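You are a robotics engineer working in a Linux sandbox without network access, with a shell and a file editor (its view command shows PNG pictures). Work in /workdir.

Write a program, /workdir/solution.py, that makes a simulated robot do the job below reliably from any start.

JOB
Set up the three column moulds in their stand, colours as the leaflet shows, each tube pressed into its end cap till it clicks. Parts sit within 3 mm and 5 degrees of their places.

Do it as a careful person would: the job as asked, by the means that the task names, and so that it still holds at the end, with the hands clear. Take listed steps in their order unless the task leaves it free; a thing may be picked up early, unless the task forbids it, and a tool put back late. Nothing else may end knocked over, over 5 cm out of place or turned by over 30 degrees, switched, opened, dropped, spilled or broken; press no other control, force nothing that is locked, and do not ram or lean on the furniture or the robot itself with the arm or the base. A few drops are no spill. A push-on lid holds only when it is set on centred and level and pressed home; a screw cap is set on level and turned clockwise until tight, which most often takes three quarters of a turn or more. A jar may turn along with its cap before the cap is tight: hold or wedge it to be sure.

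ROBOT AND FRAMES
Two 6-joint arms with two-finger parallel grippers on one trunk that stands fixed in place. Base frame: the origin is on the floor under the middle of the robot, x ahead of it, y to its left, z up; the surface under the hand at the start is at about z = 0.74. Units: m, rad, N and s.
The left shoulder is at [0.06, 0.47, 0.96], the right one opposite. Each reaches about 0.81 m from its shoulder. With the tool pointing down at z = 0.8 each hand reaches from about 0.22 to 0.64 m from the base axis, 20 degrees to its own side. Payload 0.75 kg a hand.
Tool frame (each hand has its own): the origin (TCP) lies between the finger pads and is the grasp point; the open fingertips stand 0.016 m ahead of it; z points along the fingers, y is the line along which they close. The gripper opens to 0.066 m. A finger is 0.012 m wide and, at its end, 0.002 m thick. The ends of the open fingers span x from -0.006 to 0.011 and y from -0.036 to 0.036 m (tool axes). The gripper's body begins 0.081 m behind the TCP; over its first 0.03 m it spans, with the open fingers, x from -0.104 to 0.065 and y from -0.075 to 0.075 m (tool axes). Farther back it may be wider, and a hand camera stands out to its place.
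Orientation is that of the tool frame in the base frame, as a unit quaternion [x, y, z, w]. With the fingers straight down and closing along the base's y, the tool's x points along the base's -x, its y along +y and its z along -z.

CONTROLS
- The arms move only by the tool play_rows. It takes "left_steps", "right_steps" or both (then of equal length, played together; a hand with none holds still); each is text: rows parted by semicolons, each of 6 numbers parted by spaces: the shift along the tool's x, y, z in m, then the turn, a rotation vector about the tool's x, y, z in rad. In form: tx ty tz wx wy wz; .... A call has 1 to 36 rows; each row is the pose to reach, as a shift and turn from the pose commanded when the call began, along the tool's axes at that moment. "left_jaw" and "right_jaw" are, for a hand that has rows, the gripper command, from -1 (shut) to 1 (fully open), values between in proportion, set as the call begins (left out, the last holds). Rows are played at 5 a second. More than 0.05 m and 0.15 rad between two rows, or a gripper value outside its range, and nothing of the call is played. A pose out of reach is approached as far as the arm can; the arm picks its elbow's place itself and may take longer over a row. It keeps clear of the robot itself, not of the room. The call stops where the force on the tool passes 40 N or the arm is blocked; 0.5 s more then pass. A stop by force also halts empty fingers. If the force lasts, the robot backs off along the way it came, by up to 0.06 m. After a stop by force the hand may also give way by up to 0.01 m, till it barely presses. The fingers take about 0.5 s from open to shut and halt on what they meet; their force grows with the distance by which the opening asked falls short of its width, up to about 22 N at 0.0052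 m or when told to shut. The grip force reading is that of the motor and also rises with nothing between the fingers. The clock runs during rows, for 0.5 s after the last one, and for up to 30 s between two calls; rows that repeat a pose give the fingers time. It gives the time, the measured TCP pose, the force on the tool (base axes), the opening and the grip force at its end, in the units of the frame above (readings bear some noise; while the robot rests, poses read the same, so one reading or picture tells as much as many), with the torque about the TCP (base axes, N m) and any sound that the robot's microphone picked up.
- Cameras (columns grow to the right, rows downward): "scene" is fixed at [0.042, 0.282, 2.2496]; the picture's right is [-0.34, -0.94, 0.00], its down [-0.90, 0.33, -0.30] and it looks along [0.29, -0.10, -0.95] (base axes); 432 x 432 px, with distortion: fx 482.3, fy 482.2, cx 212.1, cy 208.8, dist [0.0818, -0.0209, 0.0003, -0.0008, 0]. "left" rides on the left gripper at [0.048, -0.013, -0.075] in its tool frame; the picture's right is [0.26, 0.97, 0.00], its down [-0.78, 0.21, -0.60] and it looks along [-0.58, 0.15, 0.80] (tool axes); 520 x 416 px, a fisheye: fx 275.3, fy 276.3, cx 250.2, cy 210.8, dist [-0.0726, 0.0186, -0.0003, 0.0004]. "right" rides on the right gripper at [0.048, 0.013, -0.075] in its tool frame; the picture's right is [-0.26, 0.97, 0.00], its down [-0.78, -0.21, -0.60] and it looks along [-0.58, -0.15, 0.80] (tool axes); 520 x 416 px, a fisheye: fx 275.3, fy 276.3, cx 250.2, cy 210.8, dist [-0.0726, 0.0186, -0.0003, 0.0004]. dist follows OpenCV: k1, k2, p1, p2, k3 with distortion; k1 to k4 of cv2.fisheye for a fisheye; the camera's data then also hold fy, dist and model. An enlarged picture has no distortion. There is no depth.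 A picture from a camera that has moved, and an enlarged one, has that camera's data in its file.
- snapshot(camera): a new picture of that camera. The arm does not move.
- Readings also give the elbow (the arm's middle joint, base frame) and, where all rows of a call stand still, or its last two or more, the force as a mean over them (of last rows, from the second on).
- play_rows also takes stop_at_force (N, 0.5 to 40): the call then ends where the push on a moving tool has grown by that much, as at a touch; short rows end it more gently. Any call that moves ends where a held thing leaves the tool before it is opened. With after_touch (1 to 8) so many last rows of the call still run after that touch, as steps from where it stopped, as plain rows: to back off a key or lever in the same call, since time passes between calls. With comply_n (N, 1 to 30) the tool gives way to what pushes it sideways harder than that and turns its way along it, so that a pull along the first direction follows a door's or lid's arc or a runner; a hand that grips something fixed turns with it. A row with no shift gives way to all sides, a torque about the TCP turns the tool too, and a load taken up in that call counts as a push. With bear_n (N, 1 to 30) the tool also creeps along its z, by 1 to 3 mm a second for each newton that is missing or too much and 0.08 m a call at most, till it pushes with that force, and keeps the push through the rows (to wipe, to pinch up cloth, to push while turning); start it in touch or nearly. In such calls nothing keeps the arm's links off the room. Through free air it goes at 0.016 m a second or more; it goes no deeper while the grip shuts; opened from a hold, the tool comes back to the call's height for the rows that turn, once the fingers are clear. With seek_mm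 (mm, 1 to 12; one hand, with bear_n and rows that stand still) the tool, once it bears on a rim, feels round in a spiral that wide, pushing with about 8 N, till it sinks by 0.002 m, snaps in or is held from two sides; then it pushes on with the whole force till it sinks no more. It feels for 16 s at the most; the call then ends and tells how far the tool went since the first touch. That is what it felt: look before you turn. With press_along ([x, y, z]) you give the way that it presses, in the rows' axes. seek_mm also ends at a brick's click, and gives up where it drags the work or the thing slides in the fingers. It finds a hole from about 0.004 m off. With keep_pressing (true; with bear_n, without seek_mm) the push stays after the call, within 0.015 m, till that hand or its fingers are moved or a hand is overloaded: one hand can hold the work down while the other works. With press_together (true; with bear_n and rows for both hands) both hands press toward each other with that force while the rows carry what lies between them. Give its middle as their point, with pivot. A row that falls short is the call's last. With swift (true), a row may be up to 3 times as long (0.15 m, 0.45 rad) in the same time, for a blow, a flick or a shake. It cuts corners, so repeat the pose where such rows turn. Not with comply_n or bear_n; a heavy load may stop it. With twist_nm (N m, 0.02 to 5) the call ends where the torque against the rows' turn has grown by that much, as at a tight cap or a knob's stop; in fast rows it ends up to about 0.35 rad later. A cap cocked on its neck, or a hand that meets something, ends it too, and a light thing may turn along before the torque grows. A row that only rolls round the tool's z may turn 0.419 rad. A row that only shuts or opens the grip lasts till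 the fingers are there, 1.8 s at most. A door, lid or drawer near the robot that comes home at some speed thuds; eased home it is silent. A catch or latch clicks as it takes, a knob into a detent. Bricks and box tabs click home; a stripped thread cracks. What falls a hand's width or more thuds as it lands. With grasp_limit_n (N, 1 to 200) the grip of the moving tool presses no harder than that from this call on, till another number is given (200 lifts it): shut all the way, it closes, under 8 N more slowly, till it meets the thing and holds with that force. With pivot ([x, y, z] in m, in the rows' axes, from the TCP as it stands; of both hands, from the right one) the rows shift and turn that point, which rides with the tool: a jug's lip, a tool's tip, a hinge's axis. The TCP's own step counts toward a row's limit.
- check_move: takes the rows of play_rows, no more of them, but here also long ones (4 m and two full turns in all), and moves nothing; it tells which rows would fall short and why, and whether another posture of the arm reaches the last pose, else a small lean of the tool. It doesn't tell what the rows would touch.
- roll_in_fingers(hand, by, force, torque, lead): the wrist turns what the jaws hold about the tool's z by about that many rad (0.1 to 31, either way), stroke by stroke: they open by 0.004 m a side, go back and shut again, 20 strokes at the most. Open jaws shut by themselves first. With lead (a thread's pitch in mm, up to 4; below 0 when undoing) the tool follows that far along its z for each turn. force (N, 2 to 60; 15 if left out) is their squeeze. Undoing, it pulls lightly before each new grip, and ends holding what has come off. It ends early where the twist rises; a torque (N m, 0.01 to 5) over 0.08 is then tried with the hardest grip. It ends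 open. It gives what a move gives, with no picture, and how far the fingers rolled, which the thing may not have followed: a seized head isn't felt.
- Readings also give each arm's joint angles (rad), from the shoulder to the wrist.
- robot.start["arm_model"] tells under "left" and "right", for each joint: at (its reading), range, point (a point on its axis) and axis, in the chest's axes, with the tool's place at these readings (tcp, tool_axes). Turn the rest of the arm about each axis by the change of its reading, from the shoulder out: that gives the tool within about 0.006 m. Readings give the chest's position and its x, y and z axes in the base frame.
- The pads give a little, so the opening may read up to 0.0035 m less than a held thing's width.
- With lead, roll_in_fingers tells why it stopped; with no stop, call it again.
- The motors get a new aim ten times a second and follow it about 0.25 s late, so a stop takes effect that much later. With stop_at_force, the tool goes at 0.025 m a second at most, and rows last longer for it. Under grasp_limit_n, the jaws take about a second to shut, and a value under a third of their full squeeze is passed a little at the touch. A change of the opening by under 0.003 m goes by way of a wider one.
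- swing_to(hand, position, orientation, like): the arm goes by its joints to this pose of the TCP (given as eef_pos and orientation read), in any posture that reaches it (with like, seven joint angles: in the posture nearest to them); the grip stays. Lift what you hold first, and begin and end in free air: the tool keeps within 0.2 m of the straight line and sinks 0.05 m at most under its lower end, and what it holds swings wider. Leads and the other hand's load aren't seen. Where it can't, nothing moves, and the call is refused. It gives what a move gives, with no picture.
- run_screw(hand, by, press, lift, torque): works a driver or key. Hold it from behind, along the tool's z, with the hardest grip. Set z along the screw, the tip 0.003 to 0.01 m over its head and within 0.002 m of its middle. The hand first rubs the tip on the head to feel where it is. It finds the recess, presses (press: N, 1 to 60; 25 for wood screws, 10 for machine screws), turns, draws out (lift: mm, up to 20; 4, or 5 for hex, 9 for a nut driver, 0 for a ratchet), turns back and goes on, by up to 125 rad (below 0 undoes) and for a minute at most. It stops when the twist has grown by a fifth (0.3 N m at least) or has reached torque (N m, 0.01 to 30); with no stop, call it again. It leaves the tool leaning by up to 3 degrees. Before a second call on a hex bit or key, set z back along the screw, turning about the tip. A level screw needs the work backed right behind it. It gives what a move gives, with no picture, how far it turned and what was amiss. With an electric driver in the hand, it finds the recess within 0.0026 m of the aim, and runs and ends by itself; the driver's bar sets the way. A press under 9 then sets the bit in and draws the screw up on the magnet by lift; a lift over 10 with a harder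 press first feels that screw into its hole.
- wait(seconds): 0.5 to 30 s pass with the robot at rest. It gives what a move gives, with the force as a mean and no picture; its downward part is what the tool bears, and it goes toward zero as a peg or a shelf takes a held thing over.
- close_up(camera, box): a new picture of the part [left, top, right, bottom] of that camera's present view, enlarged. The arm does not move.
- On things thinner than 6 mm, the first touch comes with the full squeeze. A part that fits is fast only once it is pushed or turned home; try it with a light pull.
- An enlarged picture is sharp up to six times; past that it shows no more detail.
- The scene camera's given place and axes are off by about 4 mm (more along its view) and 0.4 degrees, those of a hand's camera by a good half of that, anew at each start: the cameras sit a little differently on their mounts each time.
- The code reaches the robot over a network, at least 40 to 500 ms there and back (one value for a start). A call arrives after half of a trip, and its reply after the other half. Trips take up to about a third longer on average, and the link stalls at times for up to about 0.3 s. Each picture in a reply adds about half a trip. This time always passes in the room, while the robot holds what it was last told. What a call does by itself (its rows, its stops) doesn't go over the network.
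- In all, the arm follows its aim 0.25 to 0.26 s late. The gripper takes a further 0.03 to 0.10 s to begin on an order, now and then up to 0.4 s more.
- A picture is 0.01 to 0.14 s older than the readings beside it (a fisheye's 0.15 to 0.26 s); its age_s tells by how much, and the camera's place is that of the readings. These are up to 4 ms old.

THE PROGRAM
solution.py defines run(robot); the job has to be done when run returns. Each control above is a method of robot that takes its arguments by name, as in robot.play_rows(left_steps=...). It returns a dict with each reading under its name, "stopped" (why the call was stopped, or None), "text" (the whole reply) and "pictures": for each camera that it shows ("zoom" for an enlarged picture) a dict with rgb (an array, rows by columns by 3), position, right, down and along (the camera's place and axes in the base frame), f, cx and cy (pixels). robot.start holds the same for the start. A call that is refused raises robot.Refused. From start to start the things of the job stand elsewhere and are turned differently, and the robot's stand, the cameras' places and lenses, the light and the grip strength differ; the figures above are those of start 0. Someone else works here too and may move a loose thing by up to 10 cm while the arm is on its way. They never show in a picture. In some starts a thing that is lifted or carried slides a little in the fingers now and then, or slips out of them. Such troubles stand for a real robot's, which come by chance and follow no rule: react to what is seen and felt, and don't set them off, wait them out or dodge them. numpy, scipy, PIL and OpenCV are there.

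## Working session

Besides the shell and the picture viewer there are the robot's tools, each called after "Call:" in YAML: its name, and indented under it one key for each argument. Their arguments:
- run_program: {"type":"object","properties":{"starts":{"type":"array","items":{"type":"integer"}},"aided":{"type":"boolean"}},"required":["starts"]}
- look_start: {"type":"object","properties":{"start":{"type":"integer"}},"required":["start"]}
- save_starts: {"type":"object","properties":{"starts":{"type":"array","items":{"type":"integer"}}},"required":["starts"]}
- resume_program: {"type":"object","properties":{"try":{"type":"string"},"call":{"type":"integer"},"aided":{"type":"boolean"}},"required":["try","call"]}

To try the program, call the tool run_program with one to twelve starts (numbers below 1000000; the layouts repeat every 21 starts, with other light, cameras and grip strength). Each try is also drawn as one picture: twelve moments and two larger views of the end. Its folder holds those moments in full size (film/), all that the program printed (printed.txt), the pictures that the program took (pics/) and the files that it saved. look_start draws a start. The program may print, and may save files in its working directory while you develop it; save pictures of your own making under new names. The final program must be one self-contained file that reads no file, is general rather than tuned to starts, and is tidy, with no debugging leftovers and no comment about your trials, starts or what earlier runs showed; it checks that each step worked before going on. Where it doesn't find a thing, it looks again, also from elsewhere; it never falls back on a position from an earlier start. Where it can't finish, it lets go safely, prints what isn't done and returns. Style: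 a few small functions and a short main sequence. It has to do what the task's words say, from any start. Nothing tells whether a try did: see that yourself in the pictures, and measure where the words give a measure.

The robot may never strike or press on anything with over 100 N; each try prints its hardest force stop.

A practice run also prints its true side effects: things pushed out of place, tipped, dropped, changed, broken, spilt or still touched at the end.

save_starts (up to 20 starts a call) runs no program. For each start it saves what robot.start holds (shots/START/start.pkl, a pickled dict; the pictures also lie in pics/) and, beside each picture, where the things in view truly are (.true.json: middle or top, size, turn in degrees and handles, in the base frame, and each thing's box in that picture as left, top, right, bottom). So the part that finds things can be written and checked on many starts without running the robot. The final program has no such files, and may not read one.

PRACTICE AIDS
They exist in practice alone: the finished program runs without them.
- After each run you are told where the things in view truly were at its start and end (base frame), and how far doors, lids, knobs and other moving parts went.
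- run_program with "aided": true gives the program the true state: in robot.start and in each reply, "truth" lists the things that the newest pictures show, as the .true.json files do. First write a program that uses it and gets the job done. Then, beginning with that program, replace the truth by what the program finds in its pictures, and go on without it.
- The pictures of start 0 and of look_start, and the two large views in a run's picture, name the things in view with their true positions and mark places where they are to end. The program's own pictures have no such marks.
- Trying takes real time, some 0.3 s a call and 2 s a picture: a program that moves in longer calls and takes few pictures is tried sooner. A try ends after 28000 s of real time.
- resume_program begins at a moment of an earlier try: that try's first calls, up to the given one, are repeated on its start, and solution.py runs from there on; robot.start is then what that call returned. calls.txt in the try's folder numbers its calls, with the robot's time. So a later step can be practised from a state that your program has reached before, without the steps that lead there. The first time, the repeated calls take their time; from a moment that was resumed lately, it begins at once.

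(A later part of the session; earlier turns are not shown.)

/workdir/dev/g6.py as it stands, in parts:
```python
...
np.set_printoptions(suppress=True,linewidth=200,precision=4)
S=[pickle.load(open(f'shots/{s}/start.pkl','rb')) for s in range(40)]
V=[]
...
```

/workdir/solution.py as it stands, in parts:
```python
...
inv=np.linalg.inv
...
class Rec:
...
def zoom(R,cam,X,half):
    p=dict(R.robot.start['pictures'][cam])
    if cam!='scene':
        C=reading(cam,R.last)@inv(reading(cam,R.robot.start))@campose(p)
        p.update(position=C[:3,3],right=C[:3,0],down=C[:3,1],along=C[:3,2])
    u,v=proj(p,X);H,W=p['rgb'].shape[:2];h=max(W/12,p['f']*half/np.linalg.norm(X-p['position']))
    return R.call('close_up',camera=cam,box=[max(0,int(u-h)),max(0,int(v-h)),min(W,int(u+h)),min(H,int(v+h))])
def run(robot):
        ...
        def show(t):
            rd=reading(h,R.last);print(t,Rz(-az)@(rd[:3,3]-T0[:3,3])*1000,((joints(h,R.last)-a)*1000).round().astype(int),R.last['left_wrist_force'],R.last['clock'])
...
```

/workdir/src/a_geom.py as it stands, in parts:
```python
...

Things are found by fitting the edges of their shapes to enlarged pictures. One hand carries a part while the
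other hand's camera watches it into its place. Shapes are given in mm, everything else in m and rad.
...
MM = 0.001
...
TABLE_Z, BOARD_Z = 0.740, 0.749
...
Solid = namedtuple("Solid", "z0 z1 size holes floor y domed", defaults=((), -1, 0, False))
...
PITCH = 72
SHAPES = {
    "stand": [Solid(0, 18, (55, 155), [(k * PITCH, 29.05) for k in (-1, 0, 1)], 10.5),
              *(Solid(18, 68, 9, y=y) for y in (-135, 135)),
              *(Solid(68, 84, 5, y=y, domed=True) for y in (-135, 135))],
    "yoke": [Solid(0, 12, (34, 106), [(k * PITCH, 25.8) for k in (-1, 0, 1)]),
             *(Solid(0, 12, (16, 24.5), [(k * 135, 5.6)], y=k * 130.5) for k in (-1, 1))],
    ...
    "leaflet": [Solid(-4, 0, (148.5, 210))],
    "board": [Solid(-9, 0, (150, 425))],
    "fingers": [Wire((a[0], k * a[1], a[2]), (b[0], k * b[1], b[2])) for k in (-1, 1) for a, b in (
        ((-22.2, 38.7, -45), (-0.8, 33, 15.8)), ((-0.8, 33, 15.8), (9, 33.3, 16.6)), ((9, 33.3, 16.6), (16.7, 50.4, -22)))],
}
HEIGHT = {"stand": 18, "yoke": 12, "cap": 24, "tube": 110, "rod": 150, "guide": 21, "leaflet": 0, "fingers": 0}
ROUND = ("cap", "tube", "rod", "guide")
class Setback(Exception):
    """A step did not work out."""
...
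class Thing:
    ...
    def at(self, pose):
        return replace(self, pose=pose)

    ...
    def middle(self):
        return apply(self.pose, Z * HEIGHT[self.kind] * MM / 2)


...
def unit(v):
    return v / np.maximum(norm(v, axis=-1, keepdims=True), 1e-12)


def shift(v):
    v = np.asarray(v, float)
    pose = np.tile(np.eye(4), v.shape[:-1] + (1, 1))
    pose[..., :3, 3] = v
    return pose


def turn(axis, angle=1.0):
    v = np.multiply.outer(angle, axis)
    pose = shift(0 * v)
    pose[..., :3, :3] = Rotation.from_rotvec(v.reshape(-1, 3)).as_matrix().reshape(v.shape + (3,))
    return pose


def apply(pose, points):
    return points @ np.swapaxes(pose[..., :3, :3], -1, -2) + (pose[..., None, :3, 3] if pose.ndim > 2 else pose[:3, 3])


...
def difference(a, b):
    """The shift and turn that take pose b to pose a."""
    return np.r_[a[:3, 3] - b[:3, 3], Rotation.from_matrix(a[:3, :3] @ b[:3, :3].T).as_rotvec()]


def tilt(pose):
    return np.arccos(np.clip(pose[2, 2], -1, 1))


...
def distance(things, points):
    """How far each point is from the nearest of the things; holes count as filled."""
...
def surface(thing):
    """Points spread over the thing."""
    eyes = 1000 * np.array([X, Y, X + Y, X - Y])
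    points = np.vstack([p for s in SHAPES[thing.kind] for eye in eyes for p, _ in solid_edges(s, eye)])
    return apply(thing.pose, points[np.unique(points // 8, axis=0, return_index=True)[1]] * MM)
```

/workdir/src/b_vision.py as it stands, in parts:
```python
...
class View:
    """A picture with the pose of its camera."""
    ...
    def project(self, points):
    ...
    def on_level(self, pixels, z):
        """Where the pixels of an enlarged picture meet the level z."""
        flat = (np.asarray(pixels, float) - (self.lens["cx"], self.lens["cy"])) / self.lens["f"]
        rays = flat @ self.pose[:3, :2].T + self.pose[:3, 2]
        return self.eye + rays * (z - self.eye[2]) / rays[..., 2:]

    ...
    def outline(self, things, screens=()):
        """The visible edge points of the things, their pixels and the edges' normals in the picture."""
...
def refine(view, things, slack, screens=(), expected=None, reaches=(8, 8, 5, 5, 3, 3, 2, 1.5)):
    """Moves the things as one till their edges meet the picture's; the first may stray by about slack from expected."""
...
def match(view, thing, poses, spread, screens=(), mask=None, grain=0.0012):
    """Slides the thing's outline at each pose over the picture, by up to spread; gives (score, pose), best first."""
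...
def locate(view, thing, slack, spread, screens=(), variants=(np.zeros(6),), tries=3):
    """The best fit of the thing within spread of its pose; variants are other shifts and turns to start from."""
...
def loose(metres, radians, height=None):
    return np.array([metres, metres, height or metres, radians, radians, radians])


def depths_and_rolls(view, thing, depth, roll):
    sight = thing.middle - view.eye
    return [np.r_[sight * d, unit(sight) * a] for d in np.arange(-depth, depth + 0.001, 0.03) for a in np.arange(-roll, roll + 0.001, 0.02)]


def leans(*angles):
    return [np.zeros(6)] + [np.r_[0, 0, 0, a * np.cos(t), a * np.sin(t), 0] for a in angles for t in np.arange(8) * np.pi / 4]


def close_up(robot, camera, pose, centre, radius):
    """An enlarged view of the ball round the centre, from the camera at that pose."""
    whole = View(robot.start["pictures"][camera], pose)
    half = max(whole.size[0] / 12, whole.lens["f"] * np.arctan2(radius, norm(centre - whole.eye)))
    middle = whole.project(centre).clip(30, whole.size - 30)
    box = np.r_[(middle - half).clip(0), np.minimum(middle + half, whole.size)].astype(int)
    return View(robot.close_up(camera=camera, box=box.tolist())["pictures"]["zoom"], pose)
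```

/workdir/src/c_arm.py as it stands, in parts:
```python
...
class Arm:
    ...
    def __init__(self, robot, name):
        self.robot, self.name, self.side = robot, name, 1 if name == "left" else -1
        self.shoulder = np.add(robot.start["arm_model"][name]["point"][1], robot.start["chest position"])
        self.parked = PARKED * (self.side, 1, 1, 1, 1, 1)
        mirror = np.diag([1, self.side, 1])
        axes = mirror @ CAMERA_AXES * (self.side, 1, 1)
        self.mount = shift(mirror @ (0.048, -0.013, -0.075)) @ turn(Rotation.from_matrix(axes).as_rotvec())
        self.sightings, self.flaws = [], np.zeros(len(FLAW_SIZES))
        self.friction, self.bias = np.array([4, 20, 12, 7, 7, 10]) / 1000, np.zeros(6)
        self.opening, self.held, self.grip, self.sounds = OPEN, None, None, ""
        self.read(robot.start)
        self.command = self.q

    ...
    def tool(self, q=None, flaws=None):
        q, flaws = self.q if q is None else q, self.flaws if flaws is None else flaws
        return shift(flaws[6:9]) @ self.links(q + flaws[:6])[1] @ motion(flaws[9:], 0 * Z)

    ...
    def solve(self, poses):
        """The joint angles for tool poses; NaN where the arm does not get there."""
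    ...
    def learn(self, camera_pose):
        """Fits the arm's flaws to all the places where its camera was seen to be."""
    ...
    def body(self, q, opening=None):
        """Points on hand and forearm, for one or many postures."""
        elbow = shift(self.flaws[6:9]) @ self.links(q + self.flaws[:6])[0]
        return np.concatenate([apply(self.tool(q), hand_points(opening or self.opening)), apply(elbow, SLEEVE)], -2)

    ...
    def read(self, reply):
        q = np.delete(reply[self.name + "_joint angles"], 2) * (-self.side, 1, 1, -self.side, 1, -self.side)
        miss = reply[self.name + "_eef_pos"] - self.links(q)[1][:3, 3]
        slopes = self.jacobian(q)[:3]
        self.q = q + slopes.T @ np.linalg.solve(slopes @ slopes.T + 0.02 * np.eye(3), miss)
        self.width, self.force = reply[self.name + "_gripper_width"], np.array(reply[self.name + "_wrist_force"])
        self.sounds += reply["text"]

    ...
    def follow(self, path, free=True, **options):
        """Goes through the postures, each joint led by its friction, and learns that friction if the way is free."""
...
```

```bash
cd /workdir; df -h . | tail -1; cat > src/d_bench.py <<'E'


# ---------------------------------------------------------------- the bench as the scene camera shows it

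PAINTS = ("purple", "teal", "yellow")
BOARD_FROM_STAND = shift((-0.07, 0, 0))
LEAFLET_LEAN, LEAFLET_Z = 1.08, 0.873
SEAT = {"cap": 10.5, "yoke": 68, "tube": 13.2, "rod": 13.2, "guide": 115.2}  # mm over the stand's foot
LYING = {"cap": np.pi / 2, "guide": np.pi / 2, "tube": 1.545, "rod": 1.69}  # tilt of a part on its side


class Bench:
    """What stands where."""

    def __init__(self, robot):
        self.robot, self.camera = robot, View(robot.start["pictures"]["scene"]).pose
        self.arms = [Arm(robot, "left"), Arm(robot, "right")]
        self.stand, self.board, self.leaflet = Thing("stand", "wooden"), Thing("board", "green"), Thing("leaflet", "white")
        self.parts = [Thing("yoke", "wooden"), *(Thing(*name) for name in [("cap", "orange"), ("tube", "white")] * 3),
                      *(Thing(kind, colour) for kind in ("guide", "rod") for colour in PAINTS)]

    def things(self, *without):
        held = [arm.held for arm in self.arms]
        return [t for t in (self.stand, self.board, self.leaflet, *self.parts) if t.pose is not None and t not in (*without, *held)]

    def other(self, arm):
        return self.arms[arm is self.arms[0]]

    def look(self, centre, radius):
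        return close_up(self.robot, "scene", self.camera, np.asarray(centre, float), radius)

    def seat(self, kind, slot):
        """Where a part belongs; slots count from the left."""
        return self.stand.pose @ shift(np.array([0, (1 - slot) * PITCH, SEAT[kind]]) * MM)

    def rested(self, part):
        """The part's pose, moved up or down onto whatever is under it."""
        points, fixtures = surface(part), [t for t in self.things() if t.kind in ("stand", "board")]
        for level in (BOARD_Z + 0.01,) if part.kind == "yoke" else (TABLE_Z, BOARD_Z, BOARD_Z + 0.018):
            lift = Z * (level - points[:, 2].min())
            if distance(fixtures, points + lift).min() > -0.0035:
                break
        return shift(lift) @ part.pose


def attitudes(kind, upset):
    """The ways in which a thing may stand, or lie when upset."""
    if kind == "leaflet":
        return turn(Z, np.arange(-0.5, 0.51, 0.035)) @ turn(Y, -LEAFLET_LEAN)
    if kind not in ROUND:
        return turn(Z, np.arange(-1.56, 1.6, 0.04) if upset else np.arange(-0.2, 0.21, 0.04))
    return [turn(Y, np.pi), *turn(Z, np.arange(36) * np.pi / 18) @ turn(Y, LYING[kind])] if upset else [np.eye(4)]


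def candidates(views, thing, upset):
    """Poses at which the thing's outline and colour show in wide views, best first."""
    step = 0.1 if thing.kind in ROUND else 0.2
    cells = np.array(list(product(np.arange(0.23, 0.9, step), np.arange(-0.55, 0.71, step), [BOARD_Z])))
    owner = np.argmin([abs(view.project(cells) / view.size - 0.5).max(1) for view in views], axis=0)
    poses = [shift(-thing.at(a).middle * (1, 1, 0) - Z * surface(thing.at(a))[:, 2].min()) @ a for a in attitudes(thing.kind, upset)]
    grain, found = 0.0015 if len(poses) == 1 else 0.0032, []
    for k, view in enumerate(views):
        mask = view.mask(thing.colour)
        spots = view.on_level(np.argwhere(mask)[::5, ::-1], BOARD_Z + thing.at(poses[0]).middle[2])
        starts = [shift(cell) @ pose for cell in cells[owner == k] if (norm(spots - cell, axis=1) < 0.8 * step).sum() > 5 for pose in poses]
        if starts:
            rough = distinct(thing, match(view, thing, starts, 0.55 * step, mask=mask, grain=grain), 8)
            again = [shift((thing.at(pose).middle - Z * BOARD_Z) * 0 + grounded(view, thing.at(pose), p)) @ p for pose in rough for p in poses]
            found += match(view, thing, again, 0.2 * step, mask=mask, grain=grain)
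    DEV.note("cands", str(thing), upset, sorted(found, key=lambda f: -f[0])[:200])  #DEV
    return distinct(thing, [f for f in found if f[0] > 0.12], 7)


def grounded(view, thing, pose):
    """The point on the board over which the thing's middle appears, if it has the height that this pose gives it."""
    height = thing.at(pose).middle[2]
    return view.on_level(view.project(thing.middle), BOARD_Z + height) - Z * height


def distinct(thing, scored, most):
    kept = []
    for _, pose in sorted(scored, key=lambda f: -f[0]):
        if len(kept) < most and all(norm(thing.at(pose).middle - thing.at(p).middle) > 0.04 for p in kept):
            kept.append(pose)
    return kept


def inspect(bench, thing):
    """Fits the thing in a close view of where it seems to be."""
    view = bench.look(thing.middle, 0.03 + norm(surface(thing) - thing.middle, axis=1).max())
    screens = [t for t in bench.things() if t.kind in ROUND and norm(t.middle - thing.middle) > 0.03]
    upright = thing.kind in ROUND and abs(thing.pose[2, 2]) > 0.8
    variants = leans(*(0.18, 0.33) * (thing.kind in ("cap", "guide"))) if upright else [np.r_[0 * Z, a * Z] for a in np.arange(-0.12, 0.13, 0.02)]
    fit = locate(view, thing, loose(0.03, 0.1, 0.002), 0.02, screens, variants)
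    if thing.kind in SEAT:
        fit = refine(view, [thing.at(fit.pose)], loose(0.03, 0.05, 0.0003), screens, bench.rested(thing.at(fit.pose)), (3, 2, 1.5))
    points, pixels, _ = view.outline([thing.at(fit.pose)], screens)
    coloured = cv2.dilate(view.mask(thing.colour), np.ones((7, 7)))[tuple(pixels.astype(int).T[::-1])].sum() / (len(points) + 1)
    DEV.say("inspect", thing, fit, "col %.2f" % coloured)  #DEV
    return fit if fit.share > 0.5 and coloured > 0.35 else None


def search(bench, things, views):
    """Gives a pose to as many of the things, which are all alike, as the wide views show."""
    model = things[0]
    for upset in (False, True):
        for pose in candidates(views, model, upset):
            known = [t.middle for t in bench.things() if t.kind == model.kind or (t.kind in ROUND and model.kind in ROUND)]
            fit = all(norm(model.at(pose).middle - m) > 0.03 for m in known) and inspect(bench, model.at(pose))
            if fit and all(norm(model.at(fit.pose).middle - m) > 0.03 for m in known):
                things.pop().pose = fit.pose
            if not things:
                return


def level_camera(bench):
    """The stand is level on its board, which tells how the scene camera is off."""
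    view = bench.look(bench.stand.middle, 0.19)
    seen = locate(view, bench.stand, loose(0.03, 0.1), 0.01).pose
    bench.stand.pose = shift((*seen[:2, 3], BOARD_Z)) @ turn(Z, np.arctan2(-seen[0, 1], seen[1, 1]))
    bench.camera, bench.board.pose = bench.stand.pose @ inv(seen) @ bench.camera, bench.stand.pose @ BOARD_FROM_STAND


def survey(bench):
    """Finds every thing that has no pose, with the arms drawn aside; looks again with them elsewhere."""
    for waist in (1.45, 2.0, 0.9):
        missing = [t for t in (bench.stand, bench.leaflet, *bench.parts) if t.pose is None]
        if not missing:
            return
        for arm in bench.arms:
            travel(bench, arm, np.r_[arm.side * waist, PARKED[1:]])
        views = [bench.look((x, y, TABLE_Z), 0.32) for x in (0.36, 0.68) for y in (-0.38, 0.05, 0.48)]
        for name in dict.fromkeys(map(str, missing)):
            wide = [bench.look((0.65, 0.05, BOARD_Z), 0.5)] if name.split()[1] not in ROUND else views
            search(bench, [t for t in missing if str(t) == name], [View(v.lens, bench.camera) for v in wide])
            if bench.stand.pose is None:
                break
            if bench.board.pose is None:
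                level_camera(bench)


def read_leaflet(bench):
    """The colours of the moulds from left to right, as the leaflet's view from above shows them."""
    panel = np.array([[(x, y, 0) for y in range(-100, -205, -1)] for x in range(-30, -140, -1)]) * MM
    points = apply(bench.leaflet.pose, panel)
    view = bench.look(points.mean((0, 1)), 0.09)
    patch = View(dict(view.lens, rgb=cv2.remap(view.rgb, np.float32(view.project(points)), None, cv2.INTER_LINEAR)))
    DEV.note("panel", patch.rgb)  #DEV
    r, g, b = np.moveaxis(np.log(cv2.GaussianBlur(patch.rgb, (0, 0), 3) + 5.0), 2, 0)
    signs = {"purple": np.minimum(b - g, 2 * (r - g)), "teal": np.minimum(g - r, b - r), "yellow": (g - b) - 1.5 * (r - g)}
    spots = {colour: np.unravel_index(sign.argmax(), sign.shape) for colour, sign in signs.items()}
    order = sorted(spots, key=lambda colour: spots[colour][1])
    DEV.say("leaflet", spots)  #DEV
    if abs(np.diff([spots[colour] for colour in order], axis=0) - (0, 21)).max() > 12:
        raise Setback("the leaflet's colours can't be read")
    return order
E
sed -i 's/shift((thing.at(pose).middle - Z \* BOARD_Z) \* 0 + grounded/shift(grounded/' src/d_bench.py
cat > src/e_plan.py <<'E'


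# ---------------------------------------------------------------- planning

# Ways to hold a part: place on it (y, z in mm), mm ahead of the TCP, least and most degrees off its axis, cost.
HOLDS = {"cap": [(0, 19, 8, 0, 56, 0), (0, 6, 8, 128, 144, 1)],
         "guide": [(0, 17.5, 8, 0, 56, 0), (0, 11.5, 8, 128, 144, 1)],
         "tube": [(0, 102, 5, 0, 64, 0), (0, 84, 4, 56, 104, 1), (0, 26, 4, 88, 136, 2)],
         "rod": [(0, 132, 4, 24, 80, 0), (0, 105, 12, 48, 96, 2), (0, 45, 10, 64, 144, 3)],
         "yoke": [(y, 8, 8, 0, 48, 0) for y in (-PITCH / 2, PITCH / 2)]}
WIDTH = {"cap": 0.057, "guide": 0.055, "tube": 0.053, "rod": 0.008, "yoke": 0.022}
DEPTH = {"cap": 0.0075, "yoke": 0.021, "tube": 0.067, "rod": 0.11, "guide": 0.042}  # from first touch to seated
RISE = 0.04
Plan = namedtuple("Plan", "cost arm hold pick_spin put_spin goal")


def gape(part):
    return min(OPEN, WIDTH[part.kind] + 0.016)


def room(things, points):
    """How much room the points have to the things and the table."""
    low, high = points.reshape(-1, 3).min(0), points.reshape(-1, 3).max(0)
    near = [t for t in things if t.kind not in ROUND or norm(t.middle - t.middle.clip(low, high)) < 0.11]
    return np.minimum(distance(near, points), points[..., 2] - TABLE_Z)


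def strain(q):
    """How awkward postures are; infinite if they are out of reach."""
    _, lift, elbow, twist, pitch, roll = np.moveaxis(q, -1, 0)
    cost = (np.exp((0.55 - elbow) / 0.1) + np.exp((elbow - 2.6) / 0.1) + np.exp((lift - 1.15) / 0.03) + np.exp((0.27 - pitch) / 0.08)
            + 0.15 * twist ** 2 + 0.06 * roll ** 2 + np.exp((abs(roll) - 2.9) / 0.06))
    return np.nan_to_num(cost, nan=np.inf)


def crowding(things, arm, q, opening):
    """How near the arm comes to things in these postures; infinite if it would touch."""
    gaps = room(things, arm.body(q, opening))
    gaps[..., 2 * len(FINGER):] -= 0.004
    return np.where(gaps.min(-1) < -0.001, np.inf, 0.5 * np.exp(-gaps / 0.004).sum(-1))


def holds(kind):
    for y, z, ahead, least, most, cost in HOLDS[kind]:
        for lean in {k * a for a in range(least, most + 1, 8) for k in (-1, 1)}:
            hold = shift((0, y * MM, z * MM)) @ turn(Y, np.pi - np.radians(lean)) @ shift((-4 * MM, 0, -ahead * MM))
            yield hold, cost + ((abs(lean) - 24) / 60) ** 2


def plan_move(bench, arm, part, start, goal, depth=0.0):
    """The best way for the arm to take the part from start and lower it by depth into the goal."""
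    things = bench.things(part)
    spins = turn(Z, np.arange(0, 2 * np.pi, np.pi / 18 if part.kind in ROUND else np.pi))
    ends = [shift(np.outer((0, 0.5, 1), Z * rise))[:, None] @ pose @ spins
            for pose, rise in ((start, RISE), (shift(Z * 0.002) @ goal, max(RISE, depth + 0.02)))]
    options = []
    for hold, cost in holds(part.kind):
        postures = np.array([arm.solve(poses @ hold) for poses in ends])
        costs = strain(postures).max(1) + cost / 2
        options.append((costs.min(1).sum(), hold, postures, costs))
    best = Plan(np.inf, arm, None, None, None, goal)
    for bound, hold, postures, costs in sorted(options, key=lambda option: option[0]):
        if bound >= best.cost:
            break
        for q, cost in zip(postures, costs):
            cost[cost < np.inf] += crowding(things, arm, q[:, cost < np.inf], gape(part)).max(0)
        if costs.min(1).sum() < best.cost:
            best = Plan(costs.min(1).sum(), arm, hold, *spins[costs.argmin(1)], goal)
    return best


def free_spots(bench, part, arms, radius):
    """A few level, empty places on the board or just before it, handy for the arms."""
    edge = SHAPES["board"][0].size[0] * MM
    rows = [(x, 0) for x in np.linspace(radius - edge, edge - radius, 9)] + [(-edge - 0.036, TABLE_Z - BOARD_Z)] * (radius < 0.04)
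    spots = apply(bench.board.pose, np.array([(x, y, z) for x, z in rows for y in np.arange(radius - 0.42, 0.42 - radius, 0.02)]))
    battens = Thing("battens", "wooden", bench.board.pose @ shift((-0.085, 0, 0)))
    space = distance([battens, *bench.things(part, bench.board)], spots + Z * 0.012) - radius
    cost = np.max([abs(norm((spots - arm.shoulder)[:, :2], axis=1) - 0.45) for arm in arms], axis=0) + 0.15 * np.exp(-space / 0.02)
    chosen = []
    for k in np.argsort(cost + 0.06 * (spots[:, 2] < BOARD_Z - 0.004)):
        if space[k] > 0.004 and len(chosen) < 4 and all(norm(spots[k] - spot) > 0.05 for spot in chosen):
            chosen.append(spots[k])
    return chosen


def plan_next(bench, part, goal):
    """The part's next move: into its goal, else to a place from where a hand can take it on."""
    def best(plans):
        return min(plans, key=lambda plan: plan.cost, default=Plan(np.inf, *[None] * 5))

    def by_way_of(first, pose, onward):
        plan = plan_move(bench, first, part, part.pose, pose)
        return plan._replace(cost=plan.cost + 3 + onward(pose).cost) if plan.cost < np.inf else plan

    def finish(pose):
        return best(plan_move(bench, arm, part, pose, goal, DEPTH[part.kind]) for arm in bench.arms)

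    plan = finish(part.pose) if tilt(part.pose) < 0.7 else best([])
    near = min(bench.arms, key=lambda arm: norm(arm.shoulder - part.middle))
    if plan.cost > 8 and part.kind in ROUND:
        far = min(bench.arms, key=lambda arm: norm(arm.shoulder - goal[:3, 3]))
        plan = best([plan, *(by_way_of(near, shift(spot), finish) for spot in free_spots(bench, part, (near, far), 0.034))])
    if plan.cost == np.inf and part.kind in ROUND:
        plan = best(plan_move(bench, near, part, part.pose, pose) for pose in lying_poses(bench, part, near))
    if plan.cost == np.inf:
        raise Setback(f"no hand can take the {part} where it is")
    DEV.say("plan", part, plan)  #DEV
    return plan


def lying_poses(bench, part, arm):
    """Places to lay the part on its side, across the arm's way, so that it can be stood up from there."""
    for spot, side in product(free_spots(bench, part, [arm], HEIGHT[part.kind] * MM / 2 + 0.03), (-1.2, 0, 1.2)):
        away = spot - arm.shoulder
        attitude = turn(Z, np.arctan2(away[1], away[0]) + side) @ turn(Y, -LYING[part.kind])
        yield bench.rested(part.at(shift(spot - part.at(attitude).middle) @ attitude))


def spaced(arm, corners):
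    """Postures along the way through the corners, a row apart, gently at both ends."""
    tools = arm.tool(corners)
    lengths = [max(norm(difference(a, b)[:3]) / 0.034, norm(p - q) / 0.15, 0.01) for a, b, p, q in zip(tools, tools[1:], corners, corners[1:])]
    marks = np.r_[0, np.cumsum(lengths)]
    steps = np.minimum(1, 0.35 * np.minimum(k := np.arange(1, int(marks[-1]) + 4), k[::-1]))
    return np.stack([np.interp(np.cumsum(steps) / steps.sum() * marks[-1], marks, joint) for joint in corners.T], 1)


def travel(bench, arm, goal):
    """Takes the arm, with what it holds, to a posture by the shortest of some detours that is clear."""
    if abs(goal - arm.q).max() < 0.03:
        return
    things, other = bench.things(), cKDTree(bench.other(arm).body(bench.other(arm).q))
    load = surface(arm.held.at(arm.grip)) if arm.held else np.zeros((1, 3))

    def gaps(path):
        points = np.concatenate([arm.body(path), apply(arm.tool(path), load)], 1)
        return np.minimum(room(things, points).min(1), other.query(points[:, ::3], distance_upper_bound=0.08)[0].min(1) - 0.03)

    def detours(q):
        inward = -np.array([np.cos(q[0]), np.sin(q[0]), 0])
        moves = [Z * up + inward * back for up in (0, 0.03, 0.06, 0.1, 0.15, 0.21) for back in (0, 0.05, 0.13) if up or back]
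        return [q, *(p for p in arm.solve(shift(moves) @ arm.tool(q)) if abs(p - q).max() < 1.5)]

    ways = [np.array([arm.q, a, b, goal]) for a in detours(arm.q) for b in detours(goal)]
    ends, end_gaps, best = arm.tool(ways[0][::3])[:, None, :3, 3], gaps(ways[0][::3])[:, None], (-np.inf, None)
    for way in sorted(ways, key=lambda way: norm(np.diff(way, axis=0) * (1, 1, 1, 0.3, 0.3, 0.3), axis=1).sum()):
        path = spaced(arm, way)
        wanted = (end_gaps - 0.003 + 0.15 * norm(arm.tool(path)[:, :3, 3] - ends, axis=2)).min(0).clip(None, 0.025)
        best = max(best, ((gaps(path) - wanted).min(), path), key=lambda option: option[0])
        if best[0] >= 0:
            break
    DEV.say("travel", arm.name, "spare %.3f rows %d" % (best[0], len(best[1])))  #DEV
    if best[0] < -0.02:
        raise Setback(f"the {arm.name} arm has no clear way")
    arm.follow(best[1])


def vantages(bench, arm, target, ranges, busy=np.full((1, 3), 9.0)):
    """Clear postures in which the arm's camera looks down at the target from one of the ranges."""
    sight = turn(Y, 0.25)[:3, :3] @ unit(-arm.mount[:3, 3])
    bearing = np.arctan2(*(target - arm.shoulder)[1::-1])
    stances = [(lean, 0) for lean in (0.15, 0.3, 0.45, 0.6)] + [(lean, roll) for lean in (0.85, 1.0, 1.15) for roll in (-2.8, 2.8)]
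    q = arm.solve(np.array([shift(target) @ turn(Z, bearing + side) @ turn(Y, np.pi - lean) @ turn(Z, roll) @ shift(-arm.mount[:3, 3] - reach * sight)
                            for side in np.arange(-0.75, 0.8, 0.25) for lean, roll in stances for reach in ranges]))
    q = q[strain(q) < 2.5]
    points = arm.body(q, OPEN)[:, ::2]
    return q[(room(bench.things(), points).min(1) > 0.025) & (cKDTree(busy).query(points, distance_upper_bound=0.1)[0].min(1) > 0.065)]


def calibrate(bench, arm):
    """Finds how the hand's camera sits by its fingers, then how the arm's readings are off by views of the stand."""
    options = vantages(bench, arm, bench.stand.middle, (0.26, 0.33, 0.4))
    chosen = [options[np.argmax(arm.tool(options)[:, 2, 3] - abs(options[:, 5]))]]
    while len(chosen) < DEV.views:
        chosen.append(options[np.argmax(norm(options[:, None] - chosen, axis=2).min(1) - 9 * (options[:, 5] * arm.side < -2))])
    for q in chosen:
        travel(bench, arm, q)
        if not arm.sightings:
            view = close_up(bench.robot, arm.name, arm.mount, 0 * Z, 0.055)
            fingers = Thing("fingers", "black", np.eye(4))
            fit = locate(view, fingers, loose(0.003, 0.002), 0.007, (), depths_and_rolls(view, fingers, 0.06, 0))
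            DEV.say("fingers", fit)  #DEV
            arm.mount = inv(fit.pose) @ arm.mount if fit.share > 0.6 else arm.mount
        steadied(bench, arm, bench.stand.middle, 0.16, rough=len(arm.sightings) < 3)
    if len(arm.sightings) < 2:
        raise Setback(f"the {arm.name} camera does not find the stand")


def steadied(bench, arm, centre, radius, rough=False):
    """A view by the arm's camera, its pose corrected by the stand in it; None if the stand isn't made out."""
    view, stand, screens = arm.look(centre, radius), bench.stand, bench.things(bench.stand, bench.board)
    for spread, slack in [(0.045, loose(0.02, 0.1))] * rough + [(0.012, loose(0.005, 0.02))]:
        variants = depths_and_rolls(view, stand, *((0.06, 0.12) if spread > 0.02 else (0, 0.02)))
        fit = locate(view, stand, slack, spread, screens, variants)
        view.pose = stand.pose @ inv(fit.pose) @ view.pose
    DEV.say("steadied", arm.name, "%.2f" % fit.share, difference(view.pose @ inv(arm.mount), arm.tool()))  #DEV
    if fit.share < 0.5:
        return None
    arm.learn(view.pose)
    return view
E
python3 - <<'E'
s=open('/workdir/src/a_geom.py').read()
s=s.replace('''    "board": [Solid(-9, 0, (150, 425))],
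''','''    "board": [Solid(-9, 0, (150, 425))],
    "battens": [Solid(0, 16, (46, 4), y=y) for y in (-36, 36)],
''')
open('/workdir/src/a_geom.py','w').write(s)
E
cat > src/z_dev.py <<'E'


# ---------------------------------------------------------------- development harness
import pickle, time, traceback


class Dev:
    views = 4

    def __init__(self):
        self.log, self.t0, self.n, self.zooms, self.truth, self.clock, self.spent = [], time.time(), 0, 0, [], 0, {}

    def fmt(self, a):
        if isinstance(a, Fit):
            return f"fit[{self.fmt(a.pose)} s{a.share:.2f} n{a.count:.0f}]"
        if isinstance(a, Plan):
            z = a.hold[:3, 2]
            return f"plan[{a.cost:.1f} {a.arm.name} h{a.hold[2, 3] * 1000:.0f} lean{np.degrees(np.arctan2(z[0], -z[2])):.0f} goal {self.fmt(a.goal)}]"
        if isinstance(a, np.ndarray) and a.shape == (4, 4):
            return "(%.1f %.1f %.1f t%.1f)" % (*(a[:3, 3] * 1000), np.degrees(tilt(a)))
        if isinstance(a, np.ndarray) and a.shape == (6,):
            return "<%.1f %.1f %.1f|%.1f %.1f %.1f>" % (*(a[:3] * 1000), *np.degrees(a[3:]))
        return str(a)

    def say(self, *a):
        line = f"#{self.n} z{self.zooms} {self.clock:.0f}s/{time.time() - self.t0:.0f} " + " ".join(map(self.fmt, a))
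        with open("trace.txt", "a") as f:
            f.write(line + "\n")

    def note(self, *a):
        self.log.append((self.n, self.zooms) + a)

    def fit(self, view, thing, best, screens):
        pack = lambda t: (t.kind, t.colour, t.pose)
        self.note("fit", view.lens.get("number"), view.pose, pack(thing), tuple(best), [pack(t) for t in screens])

    def true(self, thing):
        ts = [t for t in self.truth if t["name"].endswith(thing.kind)]
        t = min(ts, key=lambda t: norm(t["centre"] - thing.middle), default=None)
        return t and f"true({t['centre'][0] * 1000:.0f} {t['centre'][1] * 1000:.0f} {t['centre'][2] * 1000:.0f} t{t['tilt']})"

    def state(self, bench):
        pack = lambda t: (t.pose, t.slot)
        arms = [{k: (bench.parts.index(v) if isinstance(v, Thing) else list(v) if isinstance(v, list) else v) for k, v in vars(a).items() if k not in ("robot", "sounds")} for a in bench.arms]
        self.note("state", bench.camera, [pack(t) for t in (bench.stand, bench.board, bench.leaflet, *bench.parts)], arms)
        self.say("STATE")
        self.save()

    def restore(self, bench, run, call):
        log = pickle.load(open(f"/workdir/runs/{run}/log.pkl", "rb"))
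        _, _, _, bench.camera, things, arms = [e for e in log if e[2] == "state" and e[0] == call][-1]
        for t, (pose, slot) in zip((bench.stand, bench.board, bench.leaflet, *bench.parts), things):
            t.pose, t.slot = pose, slot
        for a, d in zip(bench.arms, arms):
            vars(a).update(d)
            a.held = None if a.held is None else bench.parts[a.held]
        self.n = call

    def save(self):
        pickle.dump(self.log, open("log.pkl", "wb"))


class Spy:
    def __init__(self, robot):
        self.robot, self.start, self.Refused = robot, dict(robot.start), robot.Refused
        DEV.truth = robot.start.get("truth", [])

    def __getattr__(self, name):
        def call(**k):
            t = time.time()
            r = getattr(self.robot, name)(**k)
            DEV.n += 1
            DEV.spent[name] = DEV.spent.get(name, 0) + time.time() - t
            DEV.truth, DEV.clock = r.get("truth", DEV.truth), r.get("clock", DEV.clock)
            if "zoom" in r.get("pictures", {}):
                DEV.zooms += 1
                r["pictures"]["zoom"]["number"] = DEV.zooms
            DEV.note("call", name, k, {a: b for a, b in r.items() if a != "pictures"})
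            extra = [l for l in r["text"].split("\n") if not l.startswith(("left_", "right_", "clock", "chest", "left joints", "right joints"))]
            if extra and name != "close_up":
                DEV.say("REPLY", name, r["stopped"], extra)
            return r
        return call


DEV = Dev()
job = run


def run(robot):
    try:
        spy = Spy(robot)
        if "arm_model" in robot.start and len(robot.start.get("pictures", {})) == 3:
            pickle.dump(robot.start, open("start.pkl", "wb"))
        (globals().get("experiment") or job)(spy)
    except Exception:
        DEV.say(traceback.format_exc())
        print(traceback.format_exc()[-700:])
    finally:
        DEV.say("END", {k: round(v) for k, v in DEV.spent.items()})
        DEV.save()
E
cat > src/f_job.py <<'E'


def run(robot):
    pass
E
cat > build.py <<'E'
"""build.py [dev [experiment.py] | final]"""
import sys,glob
mode=sys.argv[1] if len(sys.argv)>1 else 'dev'
s=''.join(open(f).read() for f in sorted(glob.glob('/workdir/src/[a-y]_*.py')))
lib=s+open('/workdir/src/z_dev.py').read()
open('/workdir/dev/lib.py','w').write(lib)
if mode=='final':
    s=''.join(l for l in s.splitlines(True) if not l.rstrip().endswith('#DEV'));assert 'DEV' not in s
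else: s=lib+''.join(open(f).read() for f in sys.argv[2:])
compile(s,'solution.py','exec');open('/workdir/solution.py','w').write(s);print(len(s.splitlines()),'lines')
E
cat > dev/x1.py <<'E'
def experiment(robot):
    bench=Bench(robot);DEV.views=8
    survey(bench)
    for t in (bench.stand,bench.leaflet,*bench.parts): DEV.say('FOUND',t,None if t.pose is None else shift(t.middle-t.pose[:3,3])@t.pose,None if t.pose is None else DEV.true(t))
    try: DEV.say(read_leaflet(bench))
    except Setback as e: DEV.say(e)
    for arm in bench.arms:
        calibrate(bench,arm);travel(bench,arm,arm.parked)
    DEV.state(bench)
E
python3 build.py dev dev/x1.py
```

```text
/dev/vda        252G  1.6G   80G   2% /
968 lines
```

Call:
run_program:
  starts: [1]
  aided: true

```text
start 1: the program ran to its end; ended at 225 s after 80 calls; force stops 0; side effects: none; picture: runs/010_start1/film.png
truly, at the start (base frame, m): yoke middle [0.397, 0.07, 0.765], turned -90.0 degrees; end cap middle [0.397, 0.285, 0.761], turned -90.0 degrees; pull-through rod middle [0.657, -0.415, 0.815], turned -50.0 degrees; rod guide middle [0.453, -0.154, 0.759], turned -64.0 degrees; end cap middle [0.397, 0.371, 0.761], turned -90.0 degrees; pull-through rod middle [0.736, -0.204, 0.752], turned 92.0 degrees; rod guide middle [0.421, -0.265, 0.759], turned 54.0 degrees; end cap middle [0.396, 0.519, 0.757], turned -14.0 degrees; pull-through rod middle [0.594, -0.138, 0.824], turned -84.0 degrees; rod guide middle [0.316, -0.17, 0.755], turned -175.0 degrees; mould tube middle [0.542, 0.285, 0.804], turned 90.0 degrees; mould tube middle [0.542, 0.371, 0.804], turned 90.0 degrees; mould tube middle [0.509, 0.562, 0.766], turned 175.0 degrees; column mould board middle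 [0.482, 0.07, 0.749], turned -90.0 degrees; column stand middle [0.552, 0.07, 0.793], turned -90.0 degrees; leaflet middle [0.767, 0.084, 0.873], turned -94.0 degrees
truly, at the end (base frame, m): yoke middle [0.397, 0.07, 0.765], turned -90.0 degrees; end cap middle [0.397, 0.285, 0.761], turned -90.0 degrees; pull-through rod middle [0.657, -0.415, 0.815], turned -50.0 degrees; rod guide middle [0.453, -0.154, 0.759], turned -64.0 degrees; end cap middle [0.397, 0.371, 0.761], turned -90.0 degrees; pull-through rod middle [0.736, -0.204, 0.752], turned 92.0 degrees; rod guide middle [0.421, -0.265, 0.759], turned 54.0 degrees; end cap middle [0.396, 0.519, 0.757], turned -14.0 degrees; pull-through rod middle [0.594, -0.138, 0.824], turned -84.0 degrees; rod guide middle [0.316, -0.17, 0.755], turned -175.0 degrees; mould tube middle [0.542, 0.285, 0.804], turned 90.0 degrees; mould tube middle [0.542, 0.371, 0.804], turned 90.0 degrees; mould tube middle [0.509, 0.562, 0.766], turned 175.0 degrees
```

```bash
cd /workdir; cut -c1-200 runs/010_start1/trace.txt | grep -v travel
```

```text
#10 z8 13s/14 inspect wooden stand fit[(556.8 68.1 750.8 t0.8) s0.93 n558] col 1.00
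#13 z11 13s/19 inspect white leaflet fit[(747.4 85.9 879.2 t59.0) s1.00 n281] col 0.80
#15 z13 13s/21 inspect wooden yoke fit[(399.1 70.5 765.4 t1.5) s0.85 n368] col 1.00
#16 z14 13s/23 inspect orange cap fit[(403.6 370.3 751.7 t11.9) s0.67 n106] col 0.99
#17 z15 13s/23 inspect orange cap fit[(400.2 283.7 746.8 t1.0) s0.99 n195] col 0.99
#18 z16 13s/24 inspect orange cap fit[(398.5 516.2 741.9 t9.7) s0.94 n179] col 0.99
#19 z17 13s/26 inspect white tube fit[(547.4 284.0 740.4 t0.2) s0.95 n252] col 0.72
#20 z18 13s/26 inspect white tube fit[(547.4 370.7 740.4 t0.3) s0.96 n258] col 0.70
#21 z19 13s/27 inspect white tube fit[(484.1 558.6 741.3 t3.0) s0.15 n-77] col 0.26
#22 z20 13s/28 inspect white tube fit[(714.7 323.4 740.8 t2.1) s0.18 n-64] col 0.17
#23 z21 13s/29 inspect white tube fit[(782.3 270.3 740.8 t1.7) s0.23 n-46] col 0.21
#24 z22 13s/29 inspect white tube fit[(712.8 273.8 740.4 t0.7) s0.22 n-50] col 0.24
#25 z23 13s/30 inspect white tube fit[(564.5 374.4 741.2 t2.7) s0.16 n-50] col 0.19
#26 z24 13s/37 inspect white tube fit[(819.3 403.2 767.4 t90.5) s0.58 n112] col 0.53
#27 z25 13s/38 inspect purple guide fit[(459.1 -158.8 740.2 t1.1) s0.74 n152] col 1.00
#28 z26 13s/39 inspect teal guide fit[(426.8 -270.6 740.2 t1.1) s0.71 n140] col 1.00
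#29 z27 13s/41 inspect yellow guide fit[(319.6 -177.1 747.9 t22.4) s0.63 n125] col 0.96
#30 z28 13s/42 inspect purple rod fit[(661.3 -415.4 740.2 t0.8) s0.82 n172] col 0.98
#31 z29 13s/43 inspect teal rod fit[(427.8 -271.7 750.2 t3.1) s0.15 n-30] col 0.41
#32 z30 13s/46 inspect teal rod fit[(666.3 -205.1 758.8 t96.1) s0.59 n95] col 0.98
#33 z31 13s/48 inspect yellow rod fit[(597.9 -138.8 749.0 t0.2) s0.83 n178] col 0.90
#33 z31 13s/48 FOUND wooden stand (555.0 69.2 758.0 t0.0) None
#33 z31 13s/48 FOUND white leaflet (747.4 85.9 879.2 t59.0) None
#33 z31 13s/48 FOUND wooden yoke (399.0 70.3 771.4 t1.5) true(397 70 765 t0)
#33 z31 13s/48 FOUND orange cap (398.4 518.2 753.7 t9.7) true(396 519 757 t11)
#33 z31 13s/48 FOUND white tube (816.5 348.3 766.9 t90.5) true(542 371 804 t0)
#33 z31 13s/48 FOUND orange cap (400.0 283.8 758.8 t1.0) true(397 285 761 t0)
#33 z31 13s/48 FOUND white tube (547.1 370.7 795.4 t0.3) true(542 371 804 t0)
#33 z31 13s/48 FOUND orange cap (401.1 370.0 763.5 t11.9) true(397 371 761 t0)
#33 z31 13s/48 FOUND white tube (547.2 284.0 795.4 t0.2) true(542 285 804 t0)
#33 z31 13s/48 FOUND purple guide (459.0 -158.6 750.7 t1.1) true(453 -154 759 t0)
#33 z31 13s/48 FOUND teal guide (426.7 -270.5 750.7 t1.1) true(421 -265 759 t0)
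#33 z31 13s/48 FOUND yellow guide (318.1 -173.4 757.6 t22.4) true(316 -170 755 t16)
#33 z31 13s/48 FOUND purple rod (661.9 -416.4 815.1 t0.8) true(657 -415 815 t0)
#33 z31 13s/48 FOUND teal rod (740.9 -204.4 750.8 t96.1) true(736 -204 752 t97)
#33 z31 13s/48 FOUND yellow rod (597.6 -138.6 824.0 t0.2) true(594 -138 824 t0)
#34 z32 13s/48 leaflet {'purple': (np.int64(57), np.int64(28)), 'teal': (np.int64(106), np.int64(56)), 'yellow': (np.int64(56), np.int64(56))}
#34 z32 13s/48 the leaflet's colours can't be read
#36 z33 44s/55 fingers fit[(0.1 0.3 -0.2 t0.2) s0.99 n150]
#37 z34 44s/58 steadied left 0.91 <1.8 0.7 0.8|-2.9 1.6 3.3>
#40 z35 56s/67 steadied left 0.87 <1.8 -1.0 0.5|-0.6 -0.1 -0.1>
#43 z36 73s/81 steadied left 0.84 <0.7 2.4 -1.0|0.4 0.4 0.1>
#45 z37 81s/87 steadied left 0.89 <-0.4 -0.4 0.5|0.2 0.0 0.1>
#48 z38 96s/97 steadied left 0.90 <0.0 0.4 0.1|-0.1 -0.1 0.1>
#51 z39 107s/105 steadied left 0.92 <-1.0 -0.6 -0.7|0.0 -0.1 0.1>
#53 z40 112s/109 steadied left 0.87 <0.1 -1.2 1.4|0.3 0.1 0.0>
#55 z41 120s/114 steadied left 0.86 <0.2 -1.8 1.5|0.2 0.3 0.2>
#59 z42 137s/129 fingers fit[(-1.4 0.6 2.5 t0.1) s0.92 n135]
#60 z43 137s/131 steadied right 0.85 <2.9 2.4 -2.0|-1.8 -2.5 3.1>
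#63 z44 149s/142 steadied right 0.83 <1.8 4.1 2.0|0.4 -0.3 0.5>
#66 z45 166s/155 steadied right 0.92 <-1.4 -0.4 -0.6|0.1 -0.2 -0.0>
#68 z46 174s/161 steadied right 0.92 <1.2 0.0 0.1|0.1 -0.0 0.1>
#71 z47 188s/170 steadied right 0.92 <-0.1 -0.2 1.3|-0.3 -0.0 -0.0>
#74 z48 201s/180 steadied right 0.92 <-1.0 0.5 -0.6|0.0 0.1 0.2>
#76 z49 207s/184 steadied right 0.92 <-0.2 0.0 1.0|-0.3 0.1 -0.1>
#78 z50 213s/190 steadied right 0.90 <-0.9 -0.8 -1.9|-0.2 0.1 0.0>
#80 z50 224s/197 STATE
#80 z50 224s/197 END {'play_rows': 126, 'close_up': 47}
```

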